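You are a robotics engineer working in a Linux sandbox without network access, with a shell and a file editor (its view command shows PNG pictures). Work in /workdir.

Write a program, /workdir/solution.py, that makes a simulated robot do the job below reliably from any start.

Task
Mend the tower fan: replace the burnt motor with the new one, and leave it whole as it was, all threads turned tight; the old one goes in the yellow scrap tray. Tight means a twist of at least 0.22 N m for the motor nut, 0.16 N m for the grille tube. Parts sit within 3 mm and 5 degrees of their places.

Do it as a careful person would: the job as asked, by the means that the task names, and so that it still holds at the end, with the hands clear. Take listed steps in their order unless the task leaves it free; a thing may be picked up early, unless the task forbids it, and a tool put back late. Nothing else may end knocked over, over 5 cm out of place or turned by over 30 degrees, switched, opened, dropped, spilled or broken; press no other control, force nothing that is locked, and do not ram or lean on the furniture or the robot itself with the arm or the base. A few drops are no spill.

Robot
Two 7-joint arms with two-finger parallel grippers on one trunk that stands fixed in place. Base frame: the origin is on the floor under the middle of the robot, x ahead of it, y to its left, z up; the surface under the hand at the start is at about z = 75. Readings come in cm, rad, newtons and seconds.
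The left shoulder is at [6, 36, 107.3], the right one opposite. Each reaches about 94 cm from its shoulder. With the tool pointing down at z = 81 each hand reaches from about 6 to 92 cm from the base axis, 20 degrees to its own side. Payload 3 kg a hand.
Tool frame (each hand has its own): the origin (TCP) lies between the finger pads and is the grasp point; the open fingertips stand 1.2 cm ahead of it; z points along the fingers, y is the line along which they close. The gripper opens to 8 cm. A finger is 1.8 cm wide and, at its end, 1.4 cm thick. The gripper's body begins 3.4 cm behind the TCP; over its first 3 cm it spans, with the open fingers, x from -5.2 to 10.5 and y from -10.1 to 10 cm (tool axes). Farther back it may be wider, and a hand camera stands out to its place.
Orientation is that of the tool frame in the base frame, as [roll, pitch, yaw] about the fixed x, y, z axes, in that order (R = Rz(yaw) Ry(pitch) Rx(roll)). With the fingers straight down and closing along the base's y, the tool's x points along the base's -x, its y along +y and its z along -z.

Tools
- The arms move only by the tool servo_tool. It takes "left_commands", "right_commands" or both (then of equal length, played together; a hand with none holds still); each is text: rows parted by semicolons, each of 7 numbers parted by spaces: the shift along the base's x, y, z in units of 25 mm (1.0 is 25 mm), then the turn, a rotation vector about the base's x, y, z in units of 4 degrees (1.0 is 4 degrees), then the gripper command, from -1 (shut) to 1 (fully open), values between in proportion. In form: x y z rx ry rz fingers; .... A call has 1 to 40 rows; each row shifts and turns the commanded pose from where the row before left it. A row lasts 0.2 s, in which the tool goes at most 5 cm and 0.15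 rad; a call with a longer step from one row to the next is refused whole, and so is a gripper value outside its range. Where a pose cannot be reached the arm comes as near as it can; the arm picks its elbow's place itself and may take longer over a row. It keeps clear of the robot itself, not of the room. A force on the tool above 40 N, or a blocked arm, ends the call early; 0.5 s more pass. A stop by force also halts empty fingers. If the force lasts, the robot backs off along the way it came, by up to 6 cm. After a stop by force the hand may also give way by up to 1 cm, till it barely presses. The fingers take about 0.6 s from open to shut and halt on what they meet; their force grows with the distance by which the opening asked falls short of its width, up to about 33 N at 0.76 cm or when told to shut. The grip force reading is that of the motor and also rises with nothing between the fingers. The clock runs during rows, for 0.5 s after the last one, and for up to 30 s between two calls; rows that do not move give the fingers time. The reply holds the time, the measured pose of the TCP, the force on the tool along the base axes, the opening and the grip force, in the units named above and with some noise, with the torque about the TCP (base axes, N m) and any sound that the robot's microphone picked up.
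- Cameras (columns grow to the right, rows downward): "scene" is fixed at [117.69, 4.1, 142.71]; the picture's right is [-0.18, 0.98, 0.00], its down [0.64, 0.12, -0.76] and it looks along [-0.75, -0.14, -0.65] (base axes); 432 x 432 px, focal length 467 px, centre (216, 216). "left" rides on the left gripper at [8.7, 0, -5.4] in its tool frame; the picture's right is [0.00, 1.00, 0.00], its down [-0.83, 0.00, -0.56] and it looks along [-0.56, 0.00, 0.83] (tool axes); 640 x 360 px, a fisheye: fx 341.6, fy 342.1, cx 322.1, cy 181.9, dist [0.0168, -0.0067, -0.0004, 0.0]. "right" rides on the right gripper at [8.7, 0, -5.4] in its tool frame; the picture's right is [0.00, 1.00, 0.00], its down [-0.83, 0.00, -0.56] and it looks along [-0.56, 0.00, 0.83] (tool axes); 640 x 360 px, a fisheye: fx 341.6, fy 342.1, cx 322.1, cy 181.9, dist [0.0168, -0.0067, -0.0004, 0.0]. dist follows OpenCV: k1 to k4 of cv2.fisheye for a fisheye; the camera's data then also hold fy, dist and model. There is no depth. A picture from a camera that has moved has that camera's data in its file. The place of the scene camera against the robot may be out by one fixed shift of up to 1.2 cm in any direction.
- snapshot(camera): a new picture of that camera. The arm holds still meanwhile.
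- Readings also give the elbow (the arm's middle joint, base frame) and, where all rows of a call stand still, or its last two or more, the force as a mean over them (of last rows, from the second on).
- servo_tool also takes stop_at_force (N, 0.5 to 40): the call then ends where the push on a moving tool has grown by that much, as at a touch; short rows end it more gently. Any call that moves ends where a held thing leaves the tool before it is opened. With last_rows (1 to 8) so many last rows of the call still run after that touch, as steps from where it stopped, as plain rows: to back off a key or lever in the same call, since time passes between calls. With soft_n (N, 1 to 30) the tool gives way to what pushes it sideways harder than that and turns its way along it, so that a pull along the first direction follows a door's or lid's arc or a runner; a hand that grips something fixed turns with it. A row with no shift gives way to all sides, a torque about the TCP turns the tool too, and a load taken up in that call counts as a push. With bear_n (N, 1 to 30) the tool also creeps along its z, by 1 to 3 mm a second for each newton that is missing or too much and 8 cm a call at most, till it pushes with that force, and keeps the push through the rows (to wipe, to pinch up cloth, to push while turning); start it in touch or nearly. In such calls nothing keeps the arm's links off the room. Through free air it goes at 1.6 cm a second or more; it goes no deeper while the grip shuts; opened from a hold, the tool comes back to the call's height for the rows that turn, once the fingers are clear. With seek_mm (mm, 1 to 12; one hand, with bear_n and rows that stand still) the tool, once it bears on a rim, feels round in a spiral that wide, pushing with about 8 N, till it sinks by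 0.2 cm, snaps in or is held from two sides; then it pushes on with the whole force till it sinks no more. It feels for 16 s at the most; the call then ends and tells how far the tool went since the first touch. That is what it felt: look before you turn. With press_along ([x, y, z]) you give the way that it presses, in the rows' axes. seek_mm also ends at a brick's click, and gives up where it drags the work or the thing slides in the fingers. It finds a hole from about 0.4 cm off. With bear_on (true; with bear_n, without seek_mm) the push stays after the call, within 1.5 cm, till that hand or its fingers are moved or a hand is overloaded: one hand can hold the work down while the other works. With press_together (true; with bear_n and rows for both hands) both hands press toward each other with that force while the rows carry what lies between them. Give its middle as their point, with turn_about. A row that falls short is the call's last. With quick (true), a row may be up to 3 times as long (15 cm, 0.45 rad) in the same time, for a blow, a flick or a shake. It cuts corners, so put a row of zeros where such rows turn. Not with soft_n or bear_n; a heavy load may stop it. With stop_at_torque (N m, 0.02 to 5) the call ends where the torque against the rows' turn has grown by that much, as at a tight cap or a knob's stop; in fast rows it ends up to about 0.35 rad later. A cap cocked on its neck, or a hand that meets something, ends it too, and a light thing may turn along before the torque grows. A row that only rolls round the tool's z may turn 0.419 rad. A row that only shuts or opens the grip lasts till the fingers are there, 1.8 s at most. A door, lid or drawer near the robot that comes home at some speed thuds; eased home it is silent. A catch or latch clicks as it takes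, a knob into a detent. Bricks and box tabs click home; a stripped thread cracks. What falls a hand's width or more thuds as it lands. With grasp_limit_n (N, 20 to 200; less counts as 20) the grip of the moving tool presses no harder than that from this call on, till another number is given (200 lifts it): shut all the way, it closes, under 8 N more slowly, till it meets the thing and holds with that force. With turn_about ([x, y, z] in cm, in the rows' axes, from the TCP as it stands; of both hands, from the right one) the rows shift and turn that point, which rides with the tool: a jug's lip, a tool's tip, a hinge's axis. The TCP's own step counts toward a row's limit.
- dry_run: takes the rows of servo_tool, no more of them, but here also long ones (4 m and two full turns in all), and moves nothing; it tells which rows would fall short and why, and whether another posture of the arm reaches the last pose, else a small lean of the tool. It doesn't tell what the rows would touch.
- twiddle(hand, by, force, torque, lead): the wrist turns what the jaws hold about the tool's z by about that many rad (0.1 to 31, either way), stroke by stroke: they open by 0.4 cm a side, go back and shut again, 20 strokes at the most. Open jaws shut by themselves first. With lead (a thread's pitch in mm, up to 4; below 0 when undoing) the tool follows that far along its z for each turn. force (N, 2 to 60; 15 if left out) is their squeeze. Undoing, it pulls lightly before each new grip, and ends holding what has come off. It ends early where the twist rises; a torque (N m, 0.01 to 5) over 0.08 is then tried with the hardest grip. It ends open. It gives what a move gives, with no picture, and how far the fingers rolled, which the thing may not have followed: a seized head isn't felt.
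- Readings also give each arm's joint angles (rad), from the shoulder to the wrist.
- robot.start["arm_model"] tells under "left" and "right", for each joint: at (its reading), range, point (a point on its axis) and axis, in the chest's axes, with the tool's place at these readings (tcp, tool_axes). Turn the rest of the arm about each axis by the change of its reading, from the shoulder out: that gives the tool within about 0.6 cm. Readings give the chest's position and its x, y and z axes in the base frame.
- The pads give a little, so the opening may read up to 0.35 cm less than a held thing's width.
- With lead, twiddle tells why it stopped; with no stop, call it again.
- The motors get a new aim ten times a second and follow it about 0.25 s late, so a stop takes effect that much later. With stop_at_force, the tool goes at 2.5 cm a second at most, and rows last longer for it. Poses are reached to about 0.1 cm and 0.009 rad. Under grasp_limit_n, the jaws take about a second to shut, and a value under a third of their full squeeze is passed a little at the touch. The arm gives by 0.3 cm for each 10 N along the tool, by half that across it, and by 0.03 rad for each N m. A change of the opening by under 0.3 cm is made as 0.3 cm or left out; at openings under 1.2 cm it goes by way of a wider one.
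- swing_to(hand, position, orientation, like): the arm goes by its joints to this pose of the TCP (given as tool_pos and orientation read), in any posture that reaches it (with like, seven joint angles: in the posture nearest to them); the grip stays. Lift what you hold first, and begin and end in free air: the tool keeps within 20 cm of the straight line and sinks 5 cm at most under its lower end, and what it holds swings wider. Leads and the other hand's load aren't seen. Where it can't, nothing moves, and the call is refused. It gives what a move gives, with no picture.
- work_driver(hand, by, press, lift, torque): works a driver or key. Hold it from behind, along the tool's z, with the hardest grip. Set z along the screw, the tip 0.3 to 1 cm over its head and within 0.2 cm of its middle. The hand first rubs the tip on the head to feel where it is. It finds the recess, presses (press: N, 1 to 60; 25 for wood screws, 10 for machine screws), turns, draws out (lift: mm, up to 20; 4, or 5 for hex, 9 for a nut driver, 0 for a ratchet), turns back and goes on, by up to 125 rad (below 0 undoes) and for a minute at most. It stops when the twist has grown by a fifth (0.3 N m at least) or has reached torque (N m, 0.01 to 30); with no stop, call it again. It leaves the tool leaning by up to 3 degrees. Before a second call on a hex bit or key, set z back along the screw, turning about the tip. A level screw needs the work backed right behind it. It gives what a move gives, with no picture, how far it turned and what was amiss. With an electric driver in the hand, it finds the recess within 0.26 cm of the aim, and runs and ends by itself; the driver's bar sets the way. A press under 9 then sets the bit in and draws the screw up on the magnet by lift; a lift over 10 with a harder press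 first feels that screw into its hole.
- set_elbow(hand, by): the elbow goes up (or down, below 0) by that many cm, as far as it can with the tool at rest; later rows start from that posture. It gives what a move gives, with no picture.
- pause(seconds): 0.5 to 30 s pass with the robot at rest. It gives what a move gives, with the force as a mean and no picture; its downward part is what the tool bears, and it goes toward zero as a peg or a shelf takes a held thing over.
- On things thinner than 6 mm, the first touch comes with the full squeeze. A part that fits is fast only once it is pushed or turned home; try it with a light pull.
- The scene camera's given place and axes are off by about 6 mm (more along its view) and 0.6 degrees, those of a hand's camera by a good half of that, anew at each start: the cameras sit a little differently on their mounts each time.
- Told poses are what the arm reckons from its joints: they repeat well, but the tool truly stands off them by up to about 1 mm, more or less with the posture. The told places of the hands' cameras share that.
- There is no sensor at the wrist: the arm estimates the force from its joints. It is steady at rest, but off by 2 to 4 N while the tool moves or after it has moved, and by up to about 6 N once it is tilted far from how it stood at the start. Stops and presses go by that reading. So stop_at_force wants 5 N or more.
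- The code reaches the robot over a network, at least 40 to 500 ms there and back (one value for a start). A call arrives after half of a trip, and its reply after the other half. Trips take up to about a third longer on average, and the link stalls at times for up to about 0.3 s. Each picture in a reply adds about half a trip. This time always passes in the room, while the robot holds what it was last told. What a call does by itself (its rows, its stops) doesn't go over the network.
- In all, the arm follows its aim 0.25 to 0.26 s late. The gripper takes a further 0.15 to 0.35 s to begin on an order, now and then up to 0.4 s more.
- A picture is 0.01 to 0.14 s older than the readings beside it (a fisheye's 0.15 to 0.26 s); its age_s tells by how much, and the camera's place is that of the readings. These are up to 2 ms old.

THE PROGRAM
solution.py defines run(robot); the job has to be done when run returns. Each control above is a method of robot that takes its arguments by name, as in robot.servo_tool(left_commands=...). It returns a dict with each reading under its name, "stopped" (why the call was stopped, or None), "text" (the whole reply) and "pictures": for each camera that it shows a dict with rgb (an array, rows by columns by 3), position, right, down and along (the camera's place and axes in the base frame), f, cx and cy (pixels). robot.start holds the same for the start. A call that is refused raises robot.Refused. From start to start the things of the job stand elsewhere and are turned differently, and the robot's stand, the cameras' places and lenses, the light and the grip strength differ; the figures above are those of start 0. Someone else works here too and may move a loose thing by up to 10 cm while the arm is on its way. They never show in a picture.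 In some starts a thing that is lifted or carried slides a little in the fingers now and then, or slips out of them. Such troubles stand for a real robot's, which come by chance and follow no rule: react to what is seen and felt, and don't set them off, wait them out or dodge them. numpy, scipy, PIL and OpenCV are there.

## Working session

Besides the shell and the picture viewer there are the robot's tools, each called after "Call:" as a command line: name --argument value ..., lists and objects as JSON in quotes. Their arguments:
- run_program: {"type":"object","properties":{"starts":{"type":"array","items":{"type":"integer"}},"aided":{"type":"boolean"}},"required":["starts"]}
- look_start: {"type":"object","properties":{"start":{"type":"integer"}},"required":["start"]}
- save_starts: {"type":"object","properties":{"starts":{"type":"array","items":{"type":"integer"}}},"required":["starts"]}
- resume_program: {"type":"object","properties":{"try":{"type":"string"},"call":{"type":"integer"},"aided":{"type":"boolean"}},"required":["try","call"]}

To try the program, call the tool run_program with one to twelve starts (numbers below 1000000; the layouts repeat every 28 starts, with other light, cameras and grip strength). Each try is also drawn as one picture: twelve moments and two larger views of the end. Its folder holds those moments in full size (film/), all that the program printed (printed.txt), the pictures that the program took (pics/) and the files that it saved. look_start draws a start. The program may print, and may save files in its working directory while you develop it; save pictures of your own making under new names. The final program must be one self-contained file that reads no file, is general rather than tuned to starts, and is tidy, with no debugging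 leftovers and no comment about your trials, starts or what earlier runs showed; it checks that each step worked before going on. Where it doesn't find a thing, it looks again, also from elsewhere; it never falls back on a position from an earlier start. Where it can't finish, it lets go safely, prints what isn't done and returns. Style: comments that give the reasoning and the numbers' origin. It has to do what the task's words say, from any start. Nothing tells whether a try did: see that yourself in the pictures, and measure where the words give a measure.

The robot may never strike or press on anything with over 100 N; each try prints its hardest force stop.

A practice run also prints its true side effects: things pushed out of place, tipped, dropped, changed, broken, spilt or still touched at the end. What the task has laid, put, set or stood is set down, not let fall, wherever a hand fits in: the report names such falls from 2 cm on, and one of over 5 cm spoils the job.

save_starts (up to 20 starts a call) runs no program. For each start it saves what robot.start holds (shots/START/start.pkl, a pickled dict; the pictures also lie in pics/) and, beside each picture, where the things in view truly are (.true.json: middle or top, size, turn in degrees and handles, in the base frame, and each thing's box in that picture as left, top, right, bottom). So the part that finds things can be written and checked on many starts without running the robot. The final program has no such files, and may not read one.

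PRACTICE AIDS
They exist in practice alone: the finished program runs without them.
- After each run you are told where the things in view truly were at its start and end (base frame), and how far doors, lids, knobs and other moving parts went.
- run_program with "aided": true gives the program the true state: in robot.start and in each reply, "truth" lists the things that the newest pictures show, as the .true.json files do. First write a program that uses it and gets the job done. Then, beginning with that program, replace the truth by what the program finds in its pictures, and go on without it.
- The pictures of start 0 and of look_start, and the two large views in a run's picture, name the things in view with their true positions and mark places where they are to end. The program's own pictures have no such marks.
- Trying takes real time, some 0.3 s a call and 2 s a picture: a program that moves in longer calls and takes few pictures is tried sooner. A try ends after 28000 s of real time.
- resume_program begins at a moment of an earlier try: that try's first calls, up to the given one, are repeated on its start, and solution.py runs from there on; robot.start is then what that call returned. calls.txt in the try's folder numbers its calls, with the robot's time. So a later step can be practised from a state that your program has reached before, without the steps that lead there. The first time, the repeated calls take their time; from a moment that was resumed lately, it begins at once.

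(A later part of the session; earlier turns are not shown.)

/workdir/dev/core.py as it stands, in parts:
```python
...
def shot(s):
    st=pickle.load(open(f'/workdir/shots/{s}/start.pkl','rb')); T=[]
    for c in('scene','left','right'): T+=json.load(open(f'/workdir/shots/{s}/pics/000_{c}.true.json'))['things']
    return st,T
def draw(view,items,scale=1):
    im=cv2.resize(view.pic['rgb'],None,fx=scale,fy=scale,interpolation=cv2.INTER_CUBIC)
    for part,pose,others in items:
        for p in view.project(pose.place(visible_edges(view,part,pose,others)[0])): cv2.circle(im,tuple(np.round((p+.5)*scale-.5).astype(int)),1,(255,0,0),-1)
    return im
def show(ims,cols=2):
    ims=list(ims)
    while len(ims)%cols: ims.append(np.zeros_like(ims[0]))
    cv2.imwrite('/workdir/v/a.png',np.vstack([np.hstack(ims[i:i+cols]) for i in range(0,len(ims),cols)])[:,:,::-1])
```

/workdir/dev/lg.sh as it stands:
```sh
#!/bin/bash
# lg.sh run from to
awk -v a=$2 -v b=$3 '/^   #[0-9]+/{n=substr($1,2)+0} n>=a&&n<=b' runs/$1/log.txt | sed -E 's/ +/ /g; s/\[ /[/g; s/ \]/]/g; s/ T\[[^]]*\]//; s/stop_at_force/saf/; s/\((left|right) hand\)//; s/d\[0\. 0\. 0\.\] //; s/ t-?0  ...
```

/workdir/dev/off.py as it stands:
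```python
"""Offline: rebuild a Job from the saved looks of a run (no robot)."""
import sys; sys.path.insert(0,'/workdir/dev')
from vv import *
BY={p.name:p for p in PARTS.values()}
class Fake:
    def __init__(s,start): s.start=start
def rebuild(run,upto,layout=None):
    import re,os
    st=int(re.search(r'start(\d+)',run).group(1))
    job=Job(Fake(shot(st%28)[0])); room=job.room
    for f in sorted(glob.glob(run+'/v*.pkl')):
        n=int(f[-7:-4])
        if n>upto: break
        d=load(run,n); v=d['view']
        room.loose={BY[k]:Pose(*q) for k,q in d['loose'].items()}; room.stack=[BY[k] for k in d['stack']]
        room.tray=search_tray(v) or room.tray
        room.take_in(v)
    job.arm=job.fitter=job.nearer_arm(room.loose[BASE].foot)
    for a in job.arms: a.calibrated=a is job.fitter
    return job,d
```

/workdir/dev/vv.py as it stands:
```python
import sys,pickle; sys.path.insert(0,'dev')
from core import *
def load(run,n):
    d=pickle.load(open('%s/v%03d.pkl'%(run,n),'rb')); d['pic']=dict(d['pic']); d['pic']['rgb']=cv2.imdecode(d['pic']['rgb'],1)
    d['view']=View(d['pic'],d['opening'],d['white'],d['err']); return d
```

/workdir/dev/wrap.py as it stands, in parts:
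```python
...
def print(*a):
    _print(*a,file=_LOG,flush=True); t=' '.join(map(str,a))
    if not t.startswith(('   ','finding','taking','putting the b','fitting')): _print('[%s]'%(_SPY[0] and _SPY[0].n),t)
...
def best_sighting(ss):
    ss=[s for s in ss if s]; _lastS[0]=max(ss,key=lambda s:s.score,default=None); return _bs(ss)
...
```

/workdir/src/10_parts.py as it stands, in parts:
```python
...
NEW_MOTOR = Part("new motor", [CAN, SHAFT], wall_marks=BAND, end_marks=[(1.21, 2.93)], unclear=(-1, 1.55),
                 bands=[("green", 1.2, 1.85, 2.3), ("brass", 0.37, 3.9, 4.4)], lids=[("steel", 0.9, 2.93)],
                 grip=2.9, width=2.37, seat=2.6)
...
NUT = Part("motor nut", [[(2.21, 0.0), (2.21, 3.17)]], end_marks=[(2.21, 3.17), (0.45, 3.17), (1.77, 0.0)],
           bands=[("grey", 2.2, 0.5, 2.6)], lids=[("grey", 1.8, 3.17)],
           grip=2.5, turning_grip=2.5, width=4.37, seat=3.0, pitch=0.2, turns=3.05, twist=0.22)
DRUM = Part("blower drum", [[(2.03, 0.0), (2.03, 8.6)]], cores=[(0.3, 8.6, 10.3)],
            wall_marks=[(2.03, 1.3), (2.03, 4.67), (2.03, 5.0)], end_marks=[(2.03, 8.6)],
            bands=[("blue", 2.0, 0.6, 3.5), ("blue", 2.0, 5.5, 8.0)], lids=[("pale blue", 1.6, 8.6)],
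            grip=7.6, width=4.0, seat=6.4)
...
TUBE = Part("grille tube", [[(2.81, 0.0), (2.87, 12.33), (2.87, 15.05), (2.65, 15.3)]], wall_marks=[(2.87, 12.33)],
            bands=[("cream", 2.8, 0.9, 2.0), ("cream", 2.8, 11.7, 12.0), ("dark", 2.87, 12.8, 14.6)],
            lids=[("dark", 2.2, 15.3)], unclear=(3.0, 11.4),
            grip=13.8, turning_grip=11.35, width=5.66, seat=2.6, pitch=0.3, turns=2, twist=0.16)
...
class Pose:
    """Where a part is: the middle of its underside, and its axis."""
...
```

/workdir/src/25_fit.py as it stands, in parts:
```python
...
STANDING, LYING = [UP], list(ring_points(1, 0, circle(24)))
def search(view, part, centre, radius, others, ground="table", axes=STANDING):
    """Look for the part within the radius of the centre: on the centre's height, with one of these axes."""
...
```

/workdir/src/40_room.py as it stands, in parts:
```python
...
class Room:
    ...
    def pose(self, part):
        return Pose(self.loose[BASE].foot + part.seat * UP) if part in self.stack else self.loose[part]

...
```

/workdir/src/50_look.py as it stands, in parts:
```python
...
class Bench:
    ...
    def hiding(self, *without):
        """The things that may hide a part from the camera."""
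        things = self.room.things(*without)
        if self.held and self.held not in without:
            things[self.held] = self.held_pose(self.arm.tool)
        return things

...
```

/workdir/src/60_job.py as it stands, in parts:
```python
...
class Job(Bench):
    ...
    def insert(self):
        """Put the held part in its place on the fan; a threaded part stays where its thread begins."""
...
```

Call:
run_program --starts '[112,113,114,115,116,117,118,119,120,121,122,123]'

```text
start 112: the program ran to its end; ended at 768 s after 321 calls; force stops 0; side effects: none; picture: runs/041_start112/film.png
truly, at the start (base frame, cm): tower fan base middle [74.4, -12.4, 77.0], turned 161.0 degrees; new motor middle [50.3, 11.0, 77.4], turned 161.0 degrees; blower drum middle [74.4, -12.4, 86.5], turned 161.0 degrees; grille tube middle [74.4, -12.4, 84.2], turned 161.0 degrees; top cap middle [74.4, -12.4, 91.5], turned 161.0 degrees; yellow scrap tray top [45.3, -7.2, 75.4], turned -153.0 degrees; tower fan leaflet middle [61.6, -33.8, 88.3], turned 173.0 degrees
truly, at the end (base frame, cm): tower fan base middle [74.9, -12.0, 77.0], turned 159.0 degrees; new motor middle [74.9, -12.0, 80.0], turned 109.0 degrees; blower drum middle [74.9, -12.0, 86.5], turned 159.0 degrees; grille tube middle [74.9, -12.0, 84.2], turned -25.0 degrees; top cap middle [74.9, -12.1, 91.5], turned -25.0 degrees; burnt motor middle [44.7, -7.1, 77.8], turned -115.0 degrees; yellow scrap tray top [45.3, -7.2, 75.4], turned -153.0 degrees; tower fan leaflet middle [61.6, -33.8, 88.3], turned 173.0 degrees; yellow scrap tray middle [45.3, -7.2, 76.7], turned -153.0 degrees
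[320] The fan is mended.
[321] REAL 1191 s, cpu 16 s, calls 321, pics 59

start 113: the program ran to its end; ended at 642 s after 330 calls; force stops 0; side effects: none; picture: runs/041_start113/film.png
truly, at the start (base frame, cm): tower fan base middle [74.3, 4.8, 77.0], turned -137.0 degrees; new motor middle [68.3, 20.1, 77.4], turned -168.0 degrees; blower drum middle [74.3, 4.8, 86.5], turned -137.0 degrees; grille tube middle [74.3, 4.8, 84.2], turned -137.0 degrees; top cap middle [74.3, 4.8, 91.5], turned -137.0 degrees; yellow scrap tray top [54.6, 0.3, 75.4], turned -122.0 degrees; yellow scrap tray middle [54.6, 0.3, 76.7], turned -122.0 degrees
truly, at the end (base frame, cm): tower fan base middle [75.2, 4.5, 77.0], turned -138.0 degrees; blower drum middle [75.2, 4.5, 86.5], turned -135.0 degrees; grille tube middle [75.2, 4.5, 84.2], turned -25.0 degrees; top cap middle [75.2, 4.5, 91.5], turned -27.0 degrees; burnt motor middle [54.5, 0.2, 77.8], turned -138.0 degrees; yellow scrap tray top [54.6, 0.3, 75.4], turned -122.0 degrees
[329] The fan is mended.
[330] REAL 1123 s, cpu 15 s, calls 330, pics 61

start 114: the program ran to its end; ended at 753 s after 354 calls; force stops 0; side effects: none; picture: runs/041_start114/film.png
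truly, at the start (base frame, cm): tower fan base middle [73.9, 12.1, 77.0], turned -81.0 degrees; new motor middle [64.0, 0.3, 77.4], turned 99.0 degrees; blower drum middle [73.9, 12.1, 86.5], turned -81.0 degrees; grille tube middle [73.9, 12.1, 84.2], turned -81.0 degrees; top cap middle [73.9, 12.1, 91.5], turned -81.0 degrees; yellow scrap tray top [80.3, -10.0, 75.4], turned -64.0 degrees; yellow scrap tray middle [80.3, -10.0, 76.7], turned -64.0 degrees
truly, at the end (base frame, cm): tower fan base middle [74.4, 12.0, 77.0], turned -87.0 degrees; blower drum middle [74.4, 12.0, 86.5], turned -78.0 degrees; grille tube middle [74.4, 12.0, 84.2], turned 46.0 degrees; top cap middle [74.4, 12.0, 91.5], turned 42.0 degrees; burnt motor middle [80.1, -10.2, 77.8], turned -33.0 degrees; yellow scrap tray top [80.3, -10.0, 75.4], turned -64.0 degrees
[183] again: the new motor has been moved
[353] The fan is mended.
[354] REAL 1183 s, cpu 18 s, calls 354, pics 69

start 115: the program ran to its end; ended at 779 s after 367 calls; force stops 0; side effects: none; picture: runs/041_start115/film.png
truly, at the start (base frame, cm): tower fan base middle [77.0, 13.6, 77.0], turned -151.0 degrees; new motor middle [63.4, 12.8, 77.4], turned 68.0 degrees; blower drum middle [77.0, 13.6, 86.5], turned -151.0 degrees; grille tube middle [77.0, 13.6, 84.2], turned -151.0 degrees; top cap middle [77.0, 13.6, 91.5], turned -151.0 degrees; yellow scrap tray top [59.5, -8.2, 75.4], turned -170.0 degrees; yellow scrap tray middle [59.5, -8.2, 76.7], turned -170.0 degrees
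truly, at the end (base frame, cm): tower fan base middle [78.1, 14.2, 77.0], turned -147.0 degrees; blower drum middle [78.0, 14.3, 86.5], turned -142.0 degrees; grille tube middle [78.1, 14.2, 84.2], turned 11.0 degrees; top cap middle [78.1, 14.2, 91.5], turned 11.0 degrees; burnt motor middle [60.2, -7.6, 77.8], turned 174.0 degrees; yellow scrap tray top [59.5, -8.2, 75.4], turned -170.0 degrees
[162] again: it slipped out of the fingers
[366] The fan is mended.
[367] REAL 1169 s, cpu 25 s, calls 367, pics 69

start 116: the program ran to its end; ended at 659 s after 329 calls; force stops 0; side effects: none; picture: runs/041_start116/film.png
truly, at the start (base frame, cm): tower fan base middle [73.5, 18.3, 77.0], turned -117.0 degrees; new motor middle [65.1, 27.5, 77.4], turned 106.0 degrees; blower drum middle [73.5, 18.3, 86.5], turned -117.0 degrees; grille tube middle [73.5, 18.3, 84.2], turned -117.0 degrees; top cap middle [73.5, 18.3, 91.5], turned -117.0 degrees; yellow scrap tray top [66.0, -9.6, 75.4], turned -107.0 degrees; yellow scrap tray middle [66.0, -9.6, 76.7], turned -107.0 degrees
truly, at the end (base frame, cm): tower fan base middle [73.3, 18.2, 77.0], turned -138.0 degrees; blower drum middle [73.3, 18.3, 86.5], turned -123.0 degrees; grille tube middle [73.3, 18.2, 84.2], turned 45.0 degrees; top cap middle [73.4, 18.2, 91.5], turned 44.0 degrees; burnt motor middle [66.3, -9.9, 77.8], turned -136.0 degrees; yellow scrap tray top [66.0, -9.6, 75.4], turned -107.0 degrees
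[328] The fan is mended.
[329] REAL 1176 s, cpu 15 s, calls 329, pics 59

start 117: the program ran to its end; ended at 718 s after 348 calls; force stops 0; side effects: none; picture: runs/041_start117/film.png
truly, at the start (base frame, cm): tower fan base middle [77.6, 14.5, 77.0], turned -130.0 degrees; new motor middle [68.7, 3.0, 77.4], turned 144.0 degrees; blower drum middle [77.6, 14.5, 86.5], turned -130.0 degrees; grille tube middle [77.6, 14.5, 84.2], turned -130.0 degrees; top cap middle [77.6, 14.5, 91.5], turned -130.0 degrees; yellow scrap tray top [78.2, -18.7, 75.4], turned 116.0 degrees; yellow scrap tray middle [78.2, -18.7, 76.7], turned 116.0 degrees
truly, at the end (base frame, cm): tower fan base middle [78.4, 14.7, 77.0], turned -135.0 degrees; blower drum middle [78.4, 14.7, 86.5], turned -128.0 degrees; grille tube middle [78.4, 14.7, 84.2], turned 29.0 degrees; top cap middle [78.4, 14.6, 91.5], turned 28.0 degrees; burnt motor middle [78.1, -18.6, 77.8], turned -155.0 degrees; yellow scrap tray top [78.2, -18.7, 75.4], turned 116.0 degrees
[347] The fan is mended.
[348] REAL 1205 s, cpu 18 s, calls 348, pics 68

start 118: the program ran to its end; ended at 712 s after 347 calls; force stops 0; side effects: none; picture: runs/041_start118/film.png
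truly, at the start (base frame, cm): tower fan base middle [75.0, 11.3, 77.0], turned -54.0 degrees; new motor middle [61.0, -18.0, 77.4], turned -4.0 degrees; blower drum middle [75.0, 11.3, 86.5], turned -54.0 degrees; grille tube middle [75.0, 11.3, 84.2], turned -54.0 degrees; top cap middle [75.0, 11.3, 91.5], turned -54.0 degrees; yellow scrap tray top [73.8, -11.4, 75.4], turned 49.0 degrees; yellow scrap tray middle [73.8, -11.4, 76.7], turned 49.0 degrees
truly, at the end (base frame, cm): tower fan base middle [75.6, 10.7, 77.0], turned -62.0 degrees; blower drum middle [75.5, 10.7, 86.5], turned -59.0 degrees; grille tube middle [75.6, 10.7, 84.2], turned 108.0 degrees; top cap middle [75.6, 10.7, 91.5], turned 106.0 degrees; burnt motor middle [73.8, -11.0, 77.8], turned -68.0 degrees; yellow scrap tray top [73.8, -11.4, 75.4], turned 49.0 degrees
[172] again: the new motor has been moved
[346] The fan is mended.
[347] REAL 1129 s, cpu 17 s, calls 347, pics 65

start 119: the program ran to its end; ended at 325 s after 162 calls; force stops 0; side effects: none; picture: runs/041_start119/film.png
truly, at the start (base frame, cm): tower fan base middle [76.5, 12.1, 77.0], turned -33.0 degrees; new motor middle [85.0, 1.5, 77.4], turned 45.0 degrees; blower drum middle [76.5, 12.1, 86.5], turned -33.0 degrees; grille tube middle [76.5, 12.1, 84.2], turned -33.0 degrees; top cap middle [76.5, 12.1, 91.5], turned -33.0 degrees; yellow scrap tray top [77.6, -13.0, 75.4], turned -110.0 degrees
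truly, at the end (base frame, cm): tower fan base middle [76.8, 12.4, 77.0], turned -27.0 degrees; new motor middle [85.0, 1.5, 77.4], turned 45.0 degrees; motor sleeve middle [80.1, 38.0, 75.8], turned -7.0 degrees; blower drum middle [65.9, -0.3, 80.1], turned -41.0 degrees; motor nut middle [64.0, 13.9, 76.6], turned -176.0 degrees; grille tube middle [70.0, 28.0, 81.6], turned 141.0 degrees; top cap middle [70.0, 28.0, 88.8], turned 142.0 degrees; burnt motor middle [73.4, 87.3, 76.2], turned -99.0 degrees; yellow scrap tray top [77.6, -13.0, 75.4], turned -110.0 degrees
[147] again: it slipped out of the fingers
[161] Not done: putting the burnt motor in the tray, and all that follows it (Unfinished('the burnt motor is nowhere to be seen')).
[162] REAL 537 s, cpu 35 s, calls 162, pics 35

start 120: the program ran to its end; ended at 691 s after 352 calls; force stops 0; side effects: none; picture: runs/041_start120/film.png
truly, at the start (base frame, cm): tower fan base middle [79.2, 10.0, 77.0], turned -129.0 degrees; new motor middle [62.0, -7.7, 77.4], turned -3.0 degrees; blower drum middle [79.2, 10.0, 86.5], turned -129.0 degrees; grille tube middle [79.2, 10.0, 84.2], turned -129.0 degrees; top cap middle [79.2, 10.0, 91.5], turned -129.0 degrees; yellow scrap tray top [82.2, -25.3, 75.4], turned -81.0 degrees; yellow scrap tray middle [82.2, -25.3, 76.7], turned -81.0 degrees
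truly, at the end (base frame, cm): tower fan base middle [79.0, 10.0, 77.0], turned -135.0 degrees; blower drum middle [79.0, 10.0, 86.5], turned -134.0 degrees; grille tube middle [79.0, 10.0, 84.2], turned -4.0 degrees; top cap middle [79.0, 10.0, 91.5], turned -6.0 degrees; burnt motor middle [82.4, -25.7, 77.8], turned -96.0 degrees; yellow scrap tray top [82.2, -25.3, 75.4], turned -81.0 degrees
[351] The fan is mended.
[352] REAL 1129 s, cpu 18 s, calls 352, pics 68

start 121: the program ran to its end; ended at 688 s after 367 calls; force stops 0; side effects: none; picture: runs/041_start121/film.png
truly, at the start (base frame, cm): tower fan base middle [79.2, 10.7, 77.0], turned -96.0 degrees; new motor middle [78.3, -5.3, 77.4], turned -17.0 degrees; blower drum middle [79.2, 10.7, 86.5], turned -96.0 degrees; grille tube middle [79.2, 10.7, 84.2], turned -96.0 degrees; top cap middle [79.2, 10.7, 91.5], turned -96.0 degrees; yellow scrap tray top [79.9, -19.7, 75.4], turned -121.0 degrees; yellow scrap tray middle [79.9, -19.7, 76.7], turned -121.0 degrees
truly, at the end (base frame, cm): tower fan base middle [79.6, 9.7, 77.0], turned -113.0 degrees; blower drum middle [79.6, 9.7, 86.5], turned -105.0 degrees; grille tube middle [79.6, 9.7, 84.2], turned 45.0 degrees; top cap middle [79.6, 9.7, 91.5], turned 45.0 degrees; burnt motor middle [79.8, -19.7, 77.8], turned -160.0 degrees; yellow scrap tray top [79.9, -19.7, 75.4], turned -121.0 degrees
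[366] The fan is mended.
[367] REAL 1121 s, cpu 19 s, calls 367, pics 71

start 122: the program ran to its end; ended at 750 s after 385 calls; force stops 0; side effects: none; picture: runs/041_start122/film.png
truly, at the start (base frame, cm): tower fan base middle [66.3, 15.4, 77.0], turned -149.0 degrees; new motor middle [88.3, 5.5, 77.4], turned -74.0 degrees; blower drum middle [66.3, 15.4, 86.5], turned -149.0 degrees; grille tube middle [66.3, 15.4, 84.2], turned -149.0 degrees; top cap middle [66.3, 15.4, 91.5], turned -149.0 degrees; yellow scrap tray top [77.4, -6.9, 75.4], turned -46.0 degrees; yellow scrap tray middle [77.4, -6.9, 76.7], turned -46.0 degrees
truly, at the end (base frame, cm): tower fan base middle [66.2, 15.4, 77.0], turned -159.0 degrees; blower drum middle [66.2, 15.5, 86.5], turned -156.0 degrees; grille tube middle [66.2, 15.4, 84.2], turned -39.0 degrees; top cap middle [66.2, 15.4, 91.5], turned -39.0 degrees; burnt motor middle [77.2, -7.0, 77.8], turned -121.0 degrees; yellow scrap tray top [77.3, -7.0, 75.4], turned -45.0 degrees
[216] again: the motor sleeve has been moved
[384] The fan is mended.
[385] REAL 1228 s, cpu 22 s, calls 385, pics 76

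start 123: the program ran to its end; ended at 599 s after 320 calls; force stops 0; side effects: none; picture: runs/041_start123/film.png
truly, at the start (base frame, cm): tower fan base middle [72.9, 6.4, 77.0], turned -121.0 degrees; new motor middle [60.0, -0.1, 77.4], turned 125.0 degrees; blower drum middle [72.9, 6.4, 86.5], turned -121.0 degrees; grille tube middle [72.9, 6.4, 84.2], turned -121.0 degrees; top cap middle [72.9, 6.4, 91.5], turned -121.0 degrees; yellow scrap tray top [68.3, -12.5, 75.4], turned -102.0 degrees; yellow scrap tray middle [68.3, -12.5, 76.7], turned -102.0 degrees
truly, at the end (base frame, cm): tower fan base middle [73.2, 6.9, 77.0], turned -129.0 degrees; blower drum middle [73.2, 6.9, 86.5], turned -126.0 degrees; grille tube middle [73.2, 6.9, 84.2], turned 24.0 degrees; top cap middle [73.2, 6.9, 91.5], turned 24.0 degrees; burnt motor middle [68.6, -12.4, 77.8], turned -116.0 degrees; yellow scrap tray top [68.3, -12.5, 75.4], turned -102.0 degrees
[319] The fan is mended.
[320] REAL 1064 s, cpu 16 s, calls 320, pics 59
```

```bash
cd /workdir; cat dev/t20.out; dev/lg.sh 041_start119 138 162 220; echo; dev/lg.sh 041_start115 156 182 200; grep -c swing runs/041*/log.txt; grep -h swing runs/041*/log.txt | sort | uniq -c | tail
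```

```text
Counter({('table', 'ok'): 43, ('bare table', 'ok'): 39, ('bare table', 'FALSE'): 11, ('table', 'FALSE'): 10})
('bare table', 'FALSE', 'runs/032_start92/v159.pkl', 'grille tube', array([95.31, 17.22, 77.87]), np.True_)
('table', 'FALSE', 'runs/032_start92/v159.pkl', 'grille tube', array([95.34, 17.23, 77.87]), np.True_)
('bare table', 'FALSE', 'runs/032_start105/v298.pkl', 'blower drum', array([ 77.17, -14.4 ,  77.03]), np.True_)
('table', 'FALSE', 'runs/032_start105/v298.pkl', 'blower drum', array([ 79.37, -19.71,  77.03]), np.True_)
('bare table', 'FALSE', 'runs/029_start78/v342.pkl', 'motor nut', array([65.16, -8.18, 77.21]), np.True_)
('table', 'FALSE', 'runs/029_start78/v342.pkl', 'motor nut', array([65.16, -8.18, 77.21]), np.True_)
('bare table', 'FALSE', 'runs/032_start102/v055.pkl', 'new motor', array([73.4 , -1.48, 76.21]), np.True_)
('bare table', 'FALSE', 'runs/032_start102/v055.pkl', 'blower drum', array([74.21,  2.15, 77.03]), np.True_)
('table', 'FALSE', 'runs/032_start102/v055.pkl', 'new motor', array([73.51, -1.81, 76.21]), np.True_)
('bare table', 'FALSE', 'runs/029_start78/v013.pkl', 'new motor', array([45.63,  6.72, 75.  ]), np.False_)
('table', 'FALSE', 'runs/029_start78/v013.pkl', 'new motor', array([45.63,  6.72, 75.  ]), np.False_)
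('bare table', 'FALSE', 'runs/032_start103/v299.pkl', 'blower drum', array([74.92, -5.44, 77.03]), np.True_)
('table', 'FALSE', 'runs/032_start103/v299.pkl', 'blower drum', array([74.92, -5.44, 77.03]), np.True_)
('bare table', 'FALSE', 'runs/029_start82/v038.pkl', 'motor nut', array([81.02, 40.73, 75.  ]), np.False_)
('table', 'FALSE', 'runs/029_start82/v038.pkl', 'motor nut', array([81.02, 40.73, 75.  ]), np.False_)
('bare table', 'FALSE', 'runs/032_start102/v286.pkl', 'new motor', array([75.15,  5.39, 75.  ]), np.False_)
('bare table', 'FALSE', 'runs/032_start102/v286.pkl', 'blower drum', array([78.61,  8.57, 77.03]), np.True_)
('table', 'FALSE', 'runs/032_start102/v286.pkl', 'new motor', array([75.15,  5.39, 75.  ]), np.False_)
('table', 'FALSE', 'runs/032_start102/v286.pkl', 'blower drum', array([78.61,  8.57, 77.03]), np.True_)
('bare table', 'FALSE', 'runs/032_start92/v056.pkl', 'blower drum', array([87.58, 11.28, 77.03]), np.True_)
('table', 'FALSE', 'runs/032_start92/v056.pkl', 'blower drum', array([87.58, 11.28, 77.03]), np.True_)
 #138 look 
 sight motor sleeve [80.11 38.14 75.] e0.99 c0.95 
putting the burnt motor in the tray
 #139 257s(1) l n1 -> [80. 38.06 79.65] y1.5 l0.0 F[-0.3 -2.2 -1.2] w4.18 E[37 36 119] 
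 #140 260s(3) l n15 d[-3.18 -25.61 5.75] t-20 -> [76.79 12.46 85.4] y-18.2 l0.1 F[0.4 -1.8 -1.3] w4.18 E[34 27 121] 
 #141 look 
 sight base [76.81 12.45 75.] e0.98 c1.00 
 sight burnt motor [76.81 12.46 77.63] e0.96 c0.96 
 #142 262s(1) l n3 d[0.02 -0. 0.] -> [76.81 12.49 85.42] y-18.6 l0.1 F[-0.2 -2. -0.7] w4.18 E[34 27 121] 
 #143 264s(2) l n11 d[0. -0.03 -4.89] -> [76.86 12.45 80.52] y-18.6 l0.1 F[0.5 -1.1 2.] w4.18 E[35 27 119] saf=8 
 #144 266s(2) l n1 -> [76.85 12.44 80.51] y-18.6 l0.1 F[0.6 -1.9 1.7] w2.32 E[35 27 119] 
 #145 268s(2) l n7 d[0. 0. 1.6] -> [76.84 12.45 82.15] y-18.6 l0.1 F[-0.7 -1.9 -3.] w2.32 E[35 27 119] saf=15 
 #146 look 
 held burnt motor slide 0.00 best other e0.61 c0.74 nominal 
 #147 270s(2) l n8 d[0. 0. 6.] -> [76.85 12.44 88.19] y-18.6 l0.0 F[0.4 -1.3 -1.5] w0.00 E[34 28 122] stopped in row 7 : the held thing left the tool
again: it slipped out of the fingers
 #148 271s(1) l n1 -> [76.85 12.44 88.16] y-18.6 l0.1 F[0.6 -1.3 -1.2] w0.00 E[34 28 122] 
 #149 272s(2) l n1 -> [76.85 12.44 88.17] y-18.6 l0.1 F[0.6 -1.3 -1.3] w4.14 E[34 28 122] 
 #150 275s(2) l n12 d[-9.53 3.17 17.83] -> [67.3 15.67 105.95] y-18.6 l0.1 F[-0.3 -2.9 -0.5] w4.14 E[23 31 135] 
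 #151 look 
 sight base [76.91 12.44 75.] e0.99 c0.99 
 #152 284s(5) l n18 d[5.72 -1.96 0.05] t90 -> [73.07 13.63 105.96] y71.9 l-0.4 F[-1.6 -1.7 -0.6] w4.14 E[27 28 131] 
 #153 look 
 sight base [76.86 12.5 75.] e1.00 c0.99 
 #154 294s(7) l n34 d[-0.05 0.08 0.04] t-180 -> [73.07 13.61 106.] y-108.6 l0.0 F[-0.6 -0.2 -0.3] w4.14 E[29 32 130] 
 #155 look 
 sight base [76.87 12.53 75.] e0.94 c0.99 
 perched burnt motor None nothing
 #156 305s(7) l n21 d[-17.23 18.64 0.] t104 -> [55.82 32.23 105.96] y-4.1 l-0.1 F[1.3 -2.7 -0.6] w4.14 E[10 35 140] 
 #157 look 
 sight base [76.92 12.33 75.] e0.95 c0.98 
 #158 313s(5) l n13 d[1.85 -33.03 0.04] t-31 -> [57.73 -0.74 106.01] y-35.3 l0.4 F[-1.5 -0.3 -0.3] w4.14 E[21 29 135] 
 #159 look 
 sight base [76.97 12.53 75.] e1.00 c1.00 
 #160 317s(3) l n8 d[16.83 1.04 -0.01] t8 -> [74.55 0.26 105.97] y-28.0 l-0.1 F[-1.5 -1.7 -1.4] w4.14 E[33 24 121] 
 #161 look 
 sight base [76.92 12.55 75.] e1.00 c0.99 
Not done: putting the burnt motor in the tray, and all that follows it (Unfinished('the burnt motor is nowhere to be seen')).
 #162 325s(5) l n18 d[-32.55 29.61 8.33] t18 -> [42.03 29.9 114.31] y-9.5 l0.0 F[1.8 -2.2 -1.1] w4.14 E[-6 35 138] 
REAL 537 s, cpu 35 s, calls 162, pics 35

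 #156 look 
 sight new motor [63.45 12.89 75.] e0.97 c0.90 
 #157 333s(1) l n3 d[0.14 -0.04 0.02] -> [63.42 12.85 82.77] y-21.9 l0.0 F[-1.1 0.9 1.6] w4.14 E[28 28 130] 
 #158 336s(2) l n11 d[0.03 0.04 -4.87] -> [63.45 12.83 77.94] y-21.9 l0.0 F[-0.8 0.1 1.8] w4.14 E[31 27 127] saf=8 
 #159 338s(1) l n1 -> [63.46 12.83 77.94] y-21.9 l0.0 F[-0.6 0.3 1.7] w2.38 E[31 27 127] 
 #160 340s(2) l n7 d[0. 0. 1.6] -> [63.45 12.88 79.55] y-21.9 l0.0 F[-0.7 0.2 -0.5] w2.38 E[30 28 128] saf=15 
 #161 look 
 held new motor slide 0.00 best other e0.47 c0.81 nominal 
 #162 342s(2) l n6 d[0. 0. 3.99] -> [63.48 12.87 83.59] y-21.9 l0.2 F[-1.2 0.6 0.5] w0.00 E[28 28 130] stopped in row 5 : the held thing left the tool
again: it slipped out of the fingers
 #163 343s(1) l n1 -> [63.48 12.87 83.54] y-21.9 l0.3 F[-1. 0.3 0.6] w0.00 E[28 28 130] 
 #164 344s(1) l n1 -> [63.48 12.87 83.54] y-21.9 l0.3 F[-1. 0.3 0.5] w4.14 E[28 28 130] 
 #165 348s(2) l n14 d[-9.32 3.75 22.46] -> [54.19 16.65 106.08] y-21.9 l0.0 F[-0.8 -0.4 2.2] w4.14 E[11 34 139] 
 #166 look 
 sight base [77.8 13.88 75.] e1.00 c0.99 
 #167 358s(6) l n10 d[-12.19 13.23 8.23] t12 -> [41.98 29.86 114.3] y-9.8 l-0.1 F[0. -0.5 0.8] w4.14 E[-5 38 138] 
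 #168 359s(1) r n1 -> [42.01 -29.87 114.24] y9.4 l0.1 F[0.3 -0.4 1.1] w4.21 E[-5 -37 138] 
 #169 366s(5) r n28 d[22.22 46.11 -33.72] t68 -> [64.23 16.21 80.52] y77.4 l-0.1 F[0.4 0.2 2.4] w4.21 E[31 -16 113] 
 #170 look 
 sight new motor [63.49 14.88 76.21] e0.86 c0.83 
 #171 368s(1) r n3 d[-0.32 0.38 0.] t-1 -> [63.88 16.6 80.54] y76.4 l-0.1 F[-0.2 -0.7 1.] w4.21 E[31 -16 113] 
 #172 369s(1) r n3 d[0.03 -0.01 -0.02] -> [63.88 16.6 80.54] y76.4 l-0.1 F[-0.3 -0.7 0.9] w4.21 E[31 -16 113] 
 #173 372s(2) r n9 d[0.03 -0.01 -3.89] -> [63.86 16.6 76.54] y76.4 l0.0 F[-0.3 0.9 1.6] w4.21 E[31 -16 110] saf=8 
 #174 374s(2) r n1 -> [63.86 16.63 76.6] y76.4 l0.0 F[-0.5 -0.8 3.5] w2.30 E[32 -16 110] 
 #175 376s(3) r n7 d[0. 0. 1.6] -> [63.85 16.53 78.23] y76.4 l0.0 F[-0.4 -0.4 0.7] w2.30 E[31 -16 112] saf=15 
 #176 look 
 held new motor slide 0.00 best other e0.35 c0.11 nominal 
 #177 381s(5) r n13 d[-16. -11.08 -0.03] t-1 -> [47.89 5.52 78.22] y74.8 l0.3 F[0.1 -0.2 0.] w2.30 E[27 -22 128] 
 #178 look 
 held new motor slide 0.00 best other e0.32 c0.09 nominal 
 #179 383s(2) r n3 d[0. 0. -0.91] -> [47.89 5.53 77.3] y74.8 l0.3 F[0.2 0.6 0.8] w2.30 E[27 -22 128] saf=8 
 #180 385s(3) r n13 d[0. 0. -1.39] -> [47.93 5.55 76.63] y74.8 l0.3 F[-0.2 0.3 2.2] w2.30 E[27 -22 127] saf=5 stopped in row 9 : FORCE
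 #181 387s(1) r n1 -> [47.93 5.55 76.63] y74.8 l0.3 F[-0.4 0.4 1.8] w4.21 E[27 -22 127] 
 #182 389s(1) r n6 d[0. 0. 3.89] -> [47.87 5.52 80.48] y74.8 l0.3 F[-0.6 0.1 0.7] w4.21 E[26 -23 130] 
runs/041_start112/log.txt:2
runs/041_start113/log.txt:5
runs/041_start114/log.txt:7
runs/041_start115/log.txt:6
runs/041_start116/log.txt:3
runs/041_start117/log.txt:9
runs/041_start118/log.txt:3
runs/041_start119/log.txt:4
runs/041_start120/log.txt:9
runs/041_start121/log.txt:9
runs/041_start122/log.txt:10
runs/041_start123/log.txt:4
     10       swing 29
      5       swing 30
      2       swing 31
      6       swing 32
      6       swing 33
      7       swing 34
      6       swing 35
      4       swing 36
      1       swing 37
      1       swing 38
```

View /workdir/runs/041_start119/film.png

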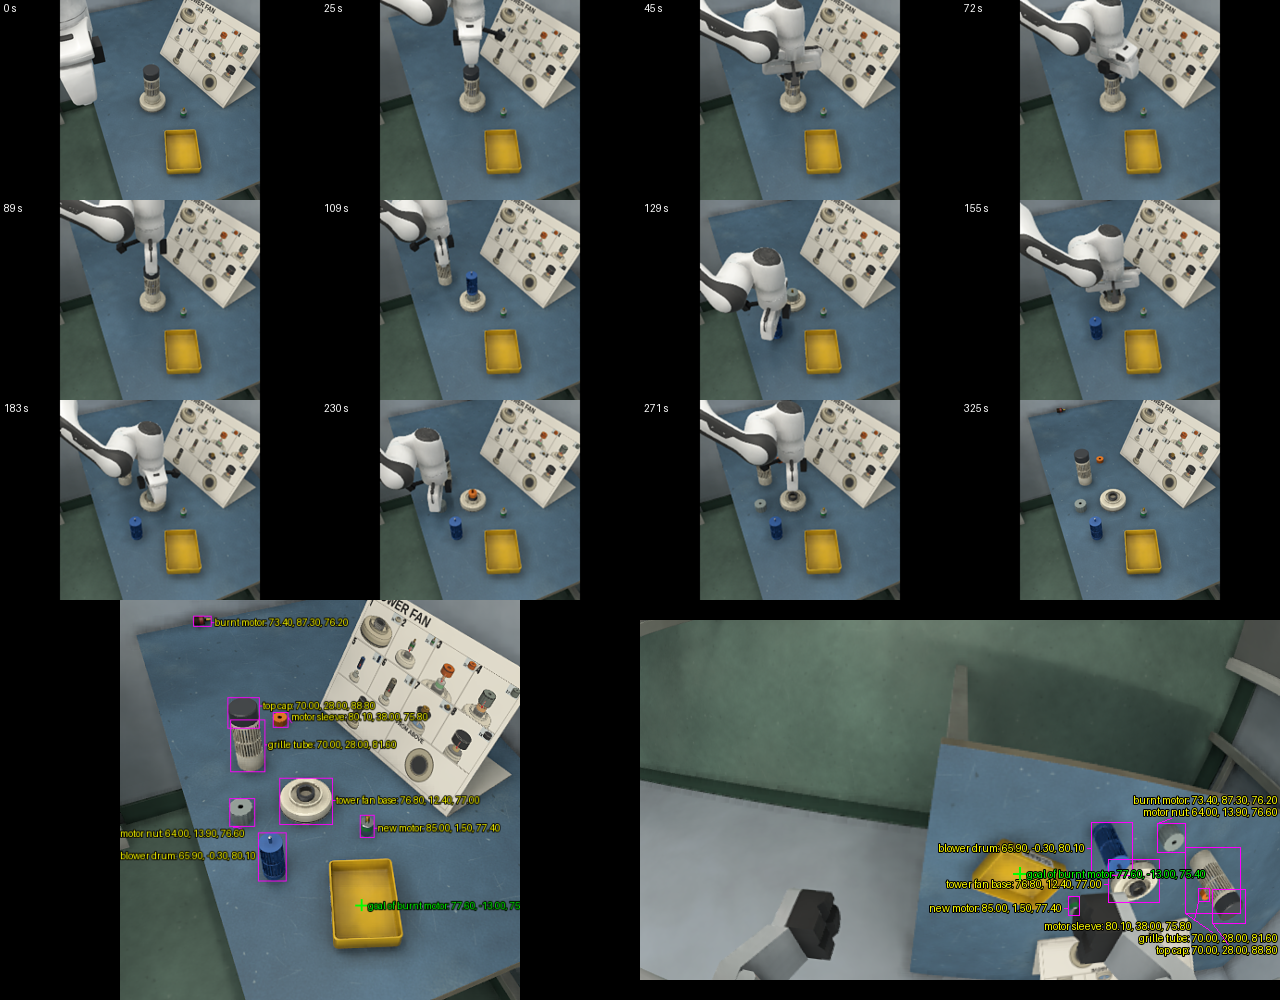

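```bash
cd /workdir && cat > dev/t21.py <<'E'
import sys; sys.path.insert(0,'/workdir/dev')
from off import *
cases=[('032_start92',159,TUBE),('032_start105',298,DRUM),('029_start78',342,NUT),('032_start102',55,NEW_MOTOR),('029_start78',13,NEW_MOTOR),('032_start103',299,DRUM),('029_start82',38,NUT),('032_start102',286,NEW_MOTOR),('032_start102',286,DRUM),('032_start92',56,DRUM)]
ims=[]
for r,n,p in cases:
    d=load('runs/'+r,n); v=d['view']
    job=Job(Fake(shot(0)[0])); job.arm=job.arms[0]; room=job.room
    room.loose={BY[k]:Pose(*q) for k,q in d['loose'].items()}; room.stack=[BY[k] for k in d['stack']]
    o=job.hiding(p)
    s=best_sighting(search(v,p,np.append(v.tool_pos[:2],75),45,o,'table',w) for w in (STANDING,LYING))
    print(r,n,p.name,s and (s.pose.foot,s.pose.fallen,round(float(s.edges),2),round(s.colours,2)),'in stack' if p in room.stack else d['loose'].get(p.name))
    im=draw(v,[(p,s.pose,o)] if s else []); cv2.putText(im,'%s %d %s'%(r,n,p.name),(5,15),0,.5,(255,255,0),1); ims.append(im)
show(ims,2)
E
python3 dev/t21.py
```

```text
032_start92 159 grille tube (array([95.34, 17.23, 77.87]), np.True_, 0.82, np.float64(0.95)) (array([65.98, 19.96, 75.  ]), array([0., 0., 1.]))
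032_start105 298 blower drum (array([ 79.37, -19.71,  77.03]), np.True_, 0.76, np.float64(0.89)) in stack
029_start78 342 motor nut (array([65.16, -8.18, 77.21]), np.True_, 0.82, np.float64(0.6)) in stack
032_start102 55 new motor (array([73.51, -1.81, 76.21]), np.True_, 0.69, np.float64(0.7)) (array([63.95,  4.36, 75.  ]), array([0., 0., 1.]))
029_start78 13 new motor (array([45.63,  6.72, 75.  ]), np.False_, 0.78, np.float64(0.85)) None
032_start103 299 blower drum (array([74.92, -5.44, 77.03]), np.True_, 0.78, np.float64(0.8)) in stack
029_start82 38 motor nut (array([81.02, 40.73, 75.  ]), np.False_, 0.66, np.float64(0.67)) in stack
032_start102 286 new motor (array([75.15,  5.39, 75.  ]), np.False_, 0.73, np.float64(0.61)) in stack
032_start102 286 blower drum (array([78.61,  8.57, 77.03]), np.True_, 0.64, np.float64(0.88)) in stack
032_start92 56 blower drum (array([87.58, 11.28, 77.03]), np.True_, 0.65, np.float64(0.99)) in stack
```

View /workdir/v/a.png

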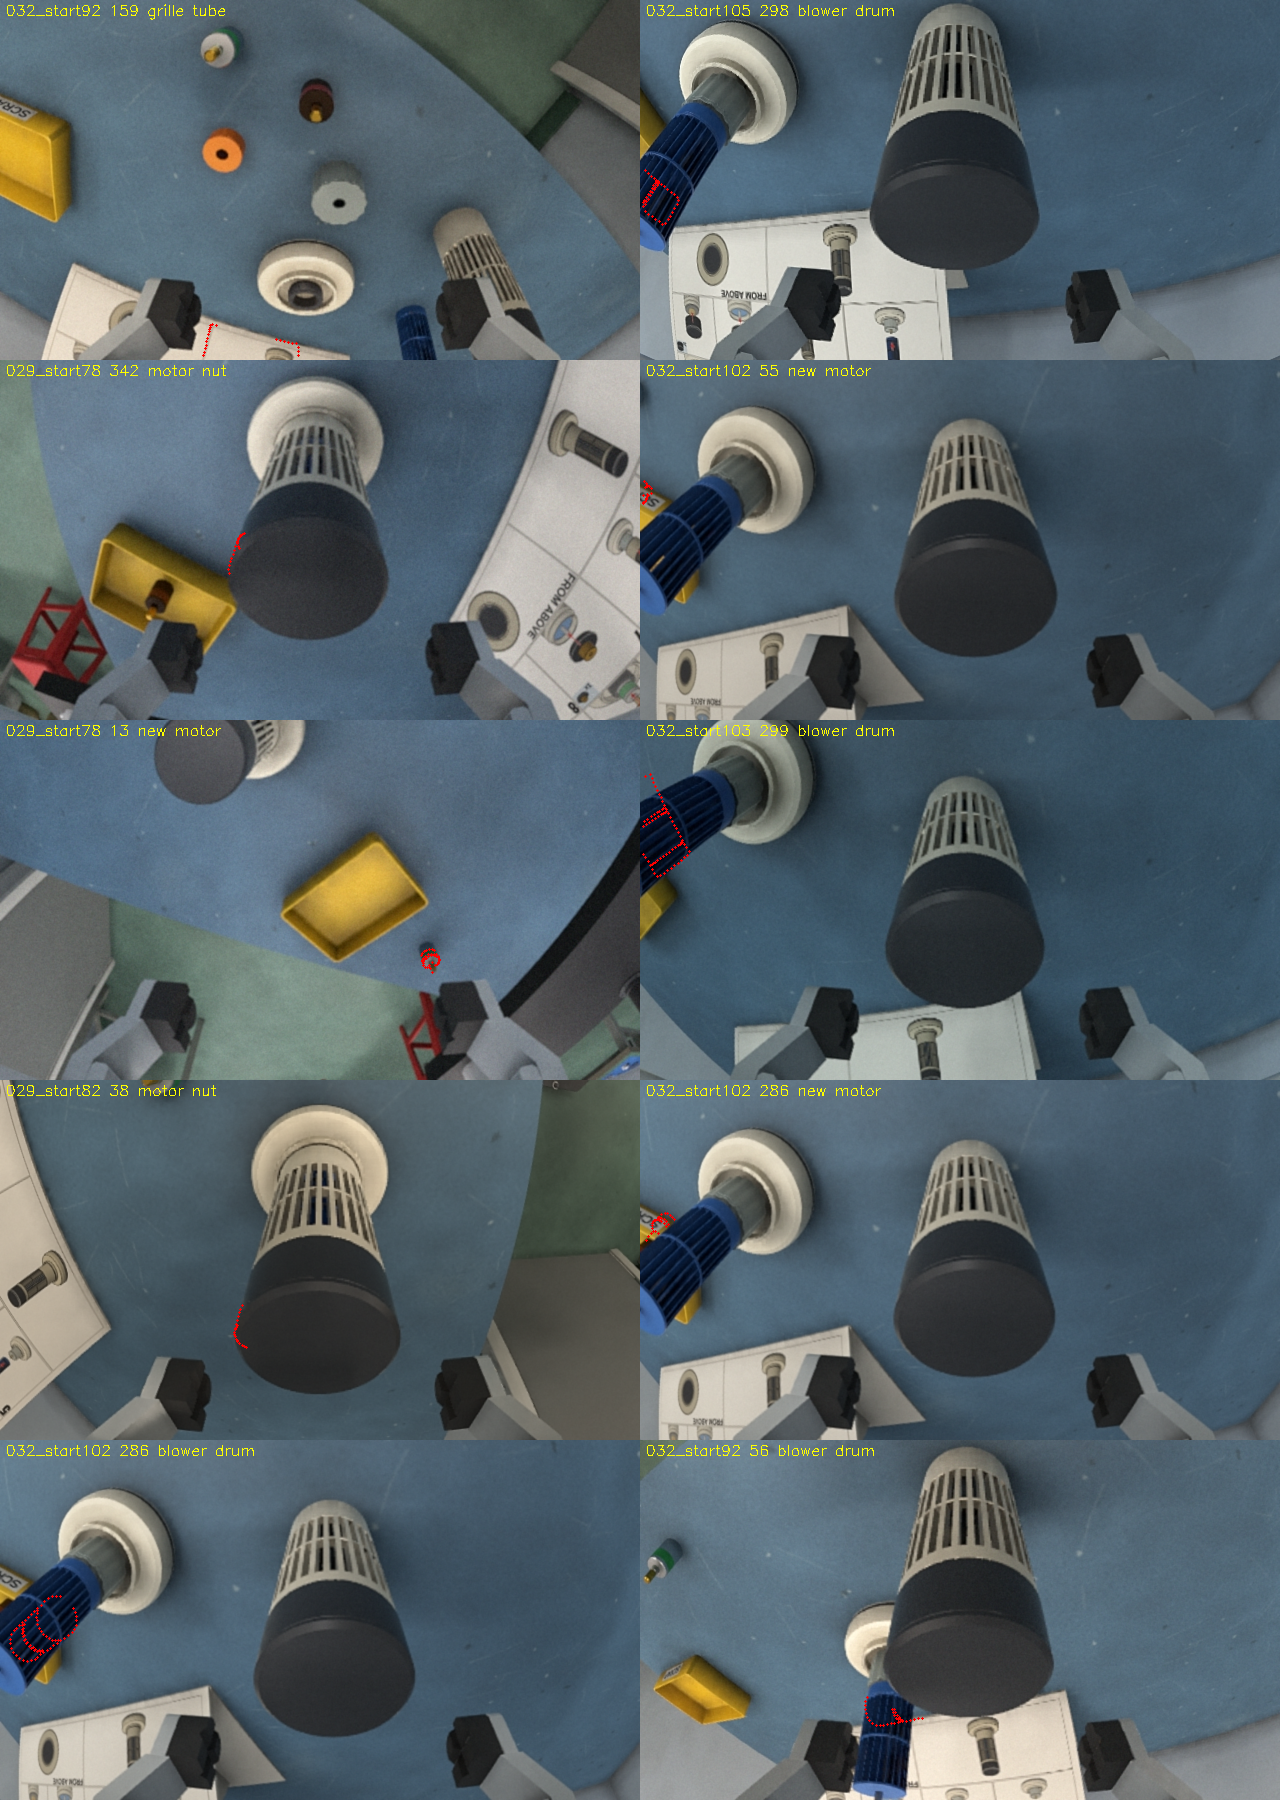

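```bash
cd /workdir && python3 - <<'E'
import glob,re
tot=0
for f in sorted(glob.glob('runs/*/log.txt')):
    L=open(f).read().split('\n')
    if not any('taking off the motor sleeve' in l for l in L) and not any('slipped' in l for l in L): continue
    tot+=1
    step=None
    for i,l in enumerate(L):
        if re.match(r'(taking|putting|fitting|bringing)',l): step=l
        if 'left the tool' in l:
            end=[x for x in L if x.startswith(('The fan is','Not done'))]
            print(f[5:-8],step,'|',re.sub(' +',' ',l)[:90],'|',end[0][:110] if end else None)
print(tot)
E
```

```text
029_start56 putting the burnt motor in the tray |  #147 286s(3) r n20 d[-28.7 5.07 0.88] t77 -> [ 65.88 -10.76 84.04] y41.9 l-0.4 F[ 0.9 -0. | Not done: putting the burnt motor in the tray, and all that follows it (the burnt motor is nowhere to be seen)
032_start90 fitting the new motor |  #178 348s(2) l n6 d[0. 0. 3.98] t0 -> [ 60.99 -18.09 83.58] y-14.7 l0.2 F[-0.5 -1.5 -0.1] | Not done: fitting the new motor, and all that follows it (no hand gets at the new motor).
034_start19 fitting the new motor |  #216 447s(6) l n26 d[ 0.34 -6.55 -0.02] t-137 -> [62.47 -6.19 78.6 ] y-135.4 l0.3 F[1.6 0 | The fan is mended.
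034_start24 taking off the grille tube |  #47 111s(4) l n14 d[ 0. 0. 13.] t0 -> [79.27 27.44 98.99] y-7.1 l-0.2 F[ 1. -0.9 1.8] T[  | The fan is mended.
035_start19 putting the burnt motor in the tray |  #150 305s(2) l n14 d[-8.1 -8.3 -2.59] t-9 -> [63.34 -0.51 84.09] y-32.5 l0.3 F[1.6 0.3 0. | Not done: fitting the new motor, and all that follows it (Unfinished('no hand gets at the new motor')).
038_start17 taking off the motor sleeve |  #132 249s(6) l n20 d[-17.03 15.42 -10.27] t11 -> [61.97 31.97 86.93] y-4.3 l0.2 F[2. 1.7  | The fan is mended.
038_start7 taking off the blower drum |  #64 125s(5) l n16 d[ 3.73 15.75 -6.52] t13 -> [80.23 28.09 84.96] y-6.0 l-0.0 F[-0.2 -1.4 | Not done: putting the burnt motor in the tray, and all that follows it (Unfinished('the burnt motor was not wh
041_start115 fitting the new motor |  #162 342s(2) l n6 d[0. 0. 3.99] t0 -> [63.48 12.87 83.59] y-21.9 l0.2 F[-1.2 0.6 0.5] T[- | The fan is mended.
041_start119 putting the burnt motor in the tray |  #147 270s(2) l n8 d[0. 0. 6.] t0 -> [76.85 12.44 88.19] y-18.6 l0.0 F[ 0.4 -1.3 -1.5] T[  | Not done: putting the burnt motor in the tray, and all that follows it (Unfinished('the burnt motor is nowhere
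86
```

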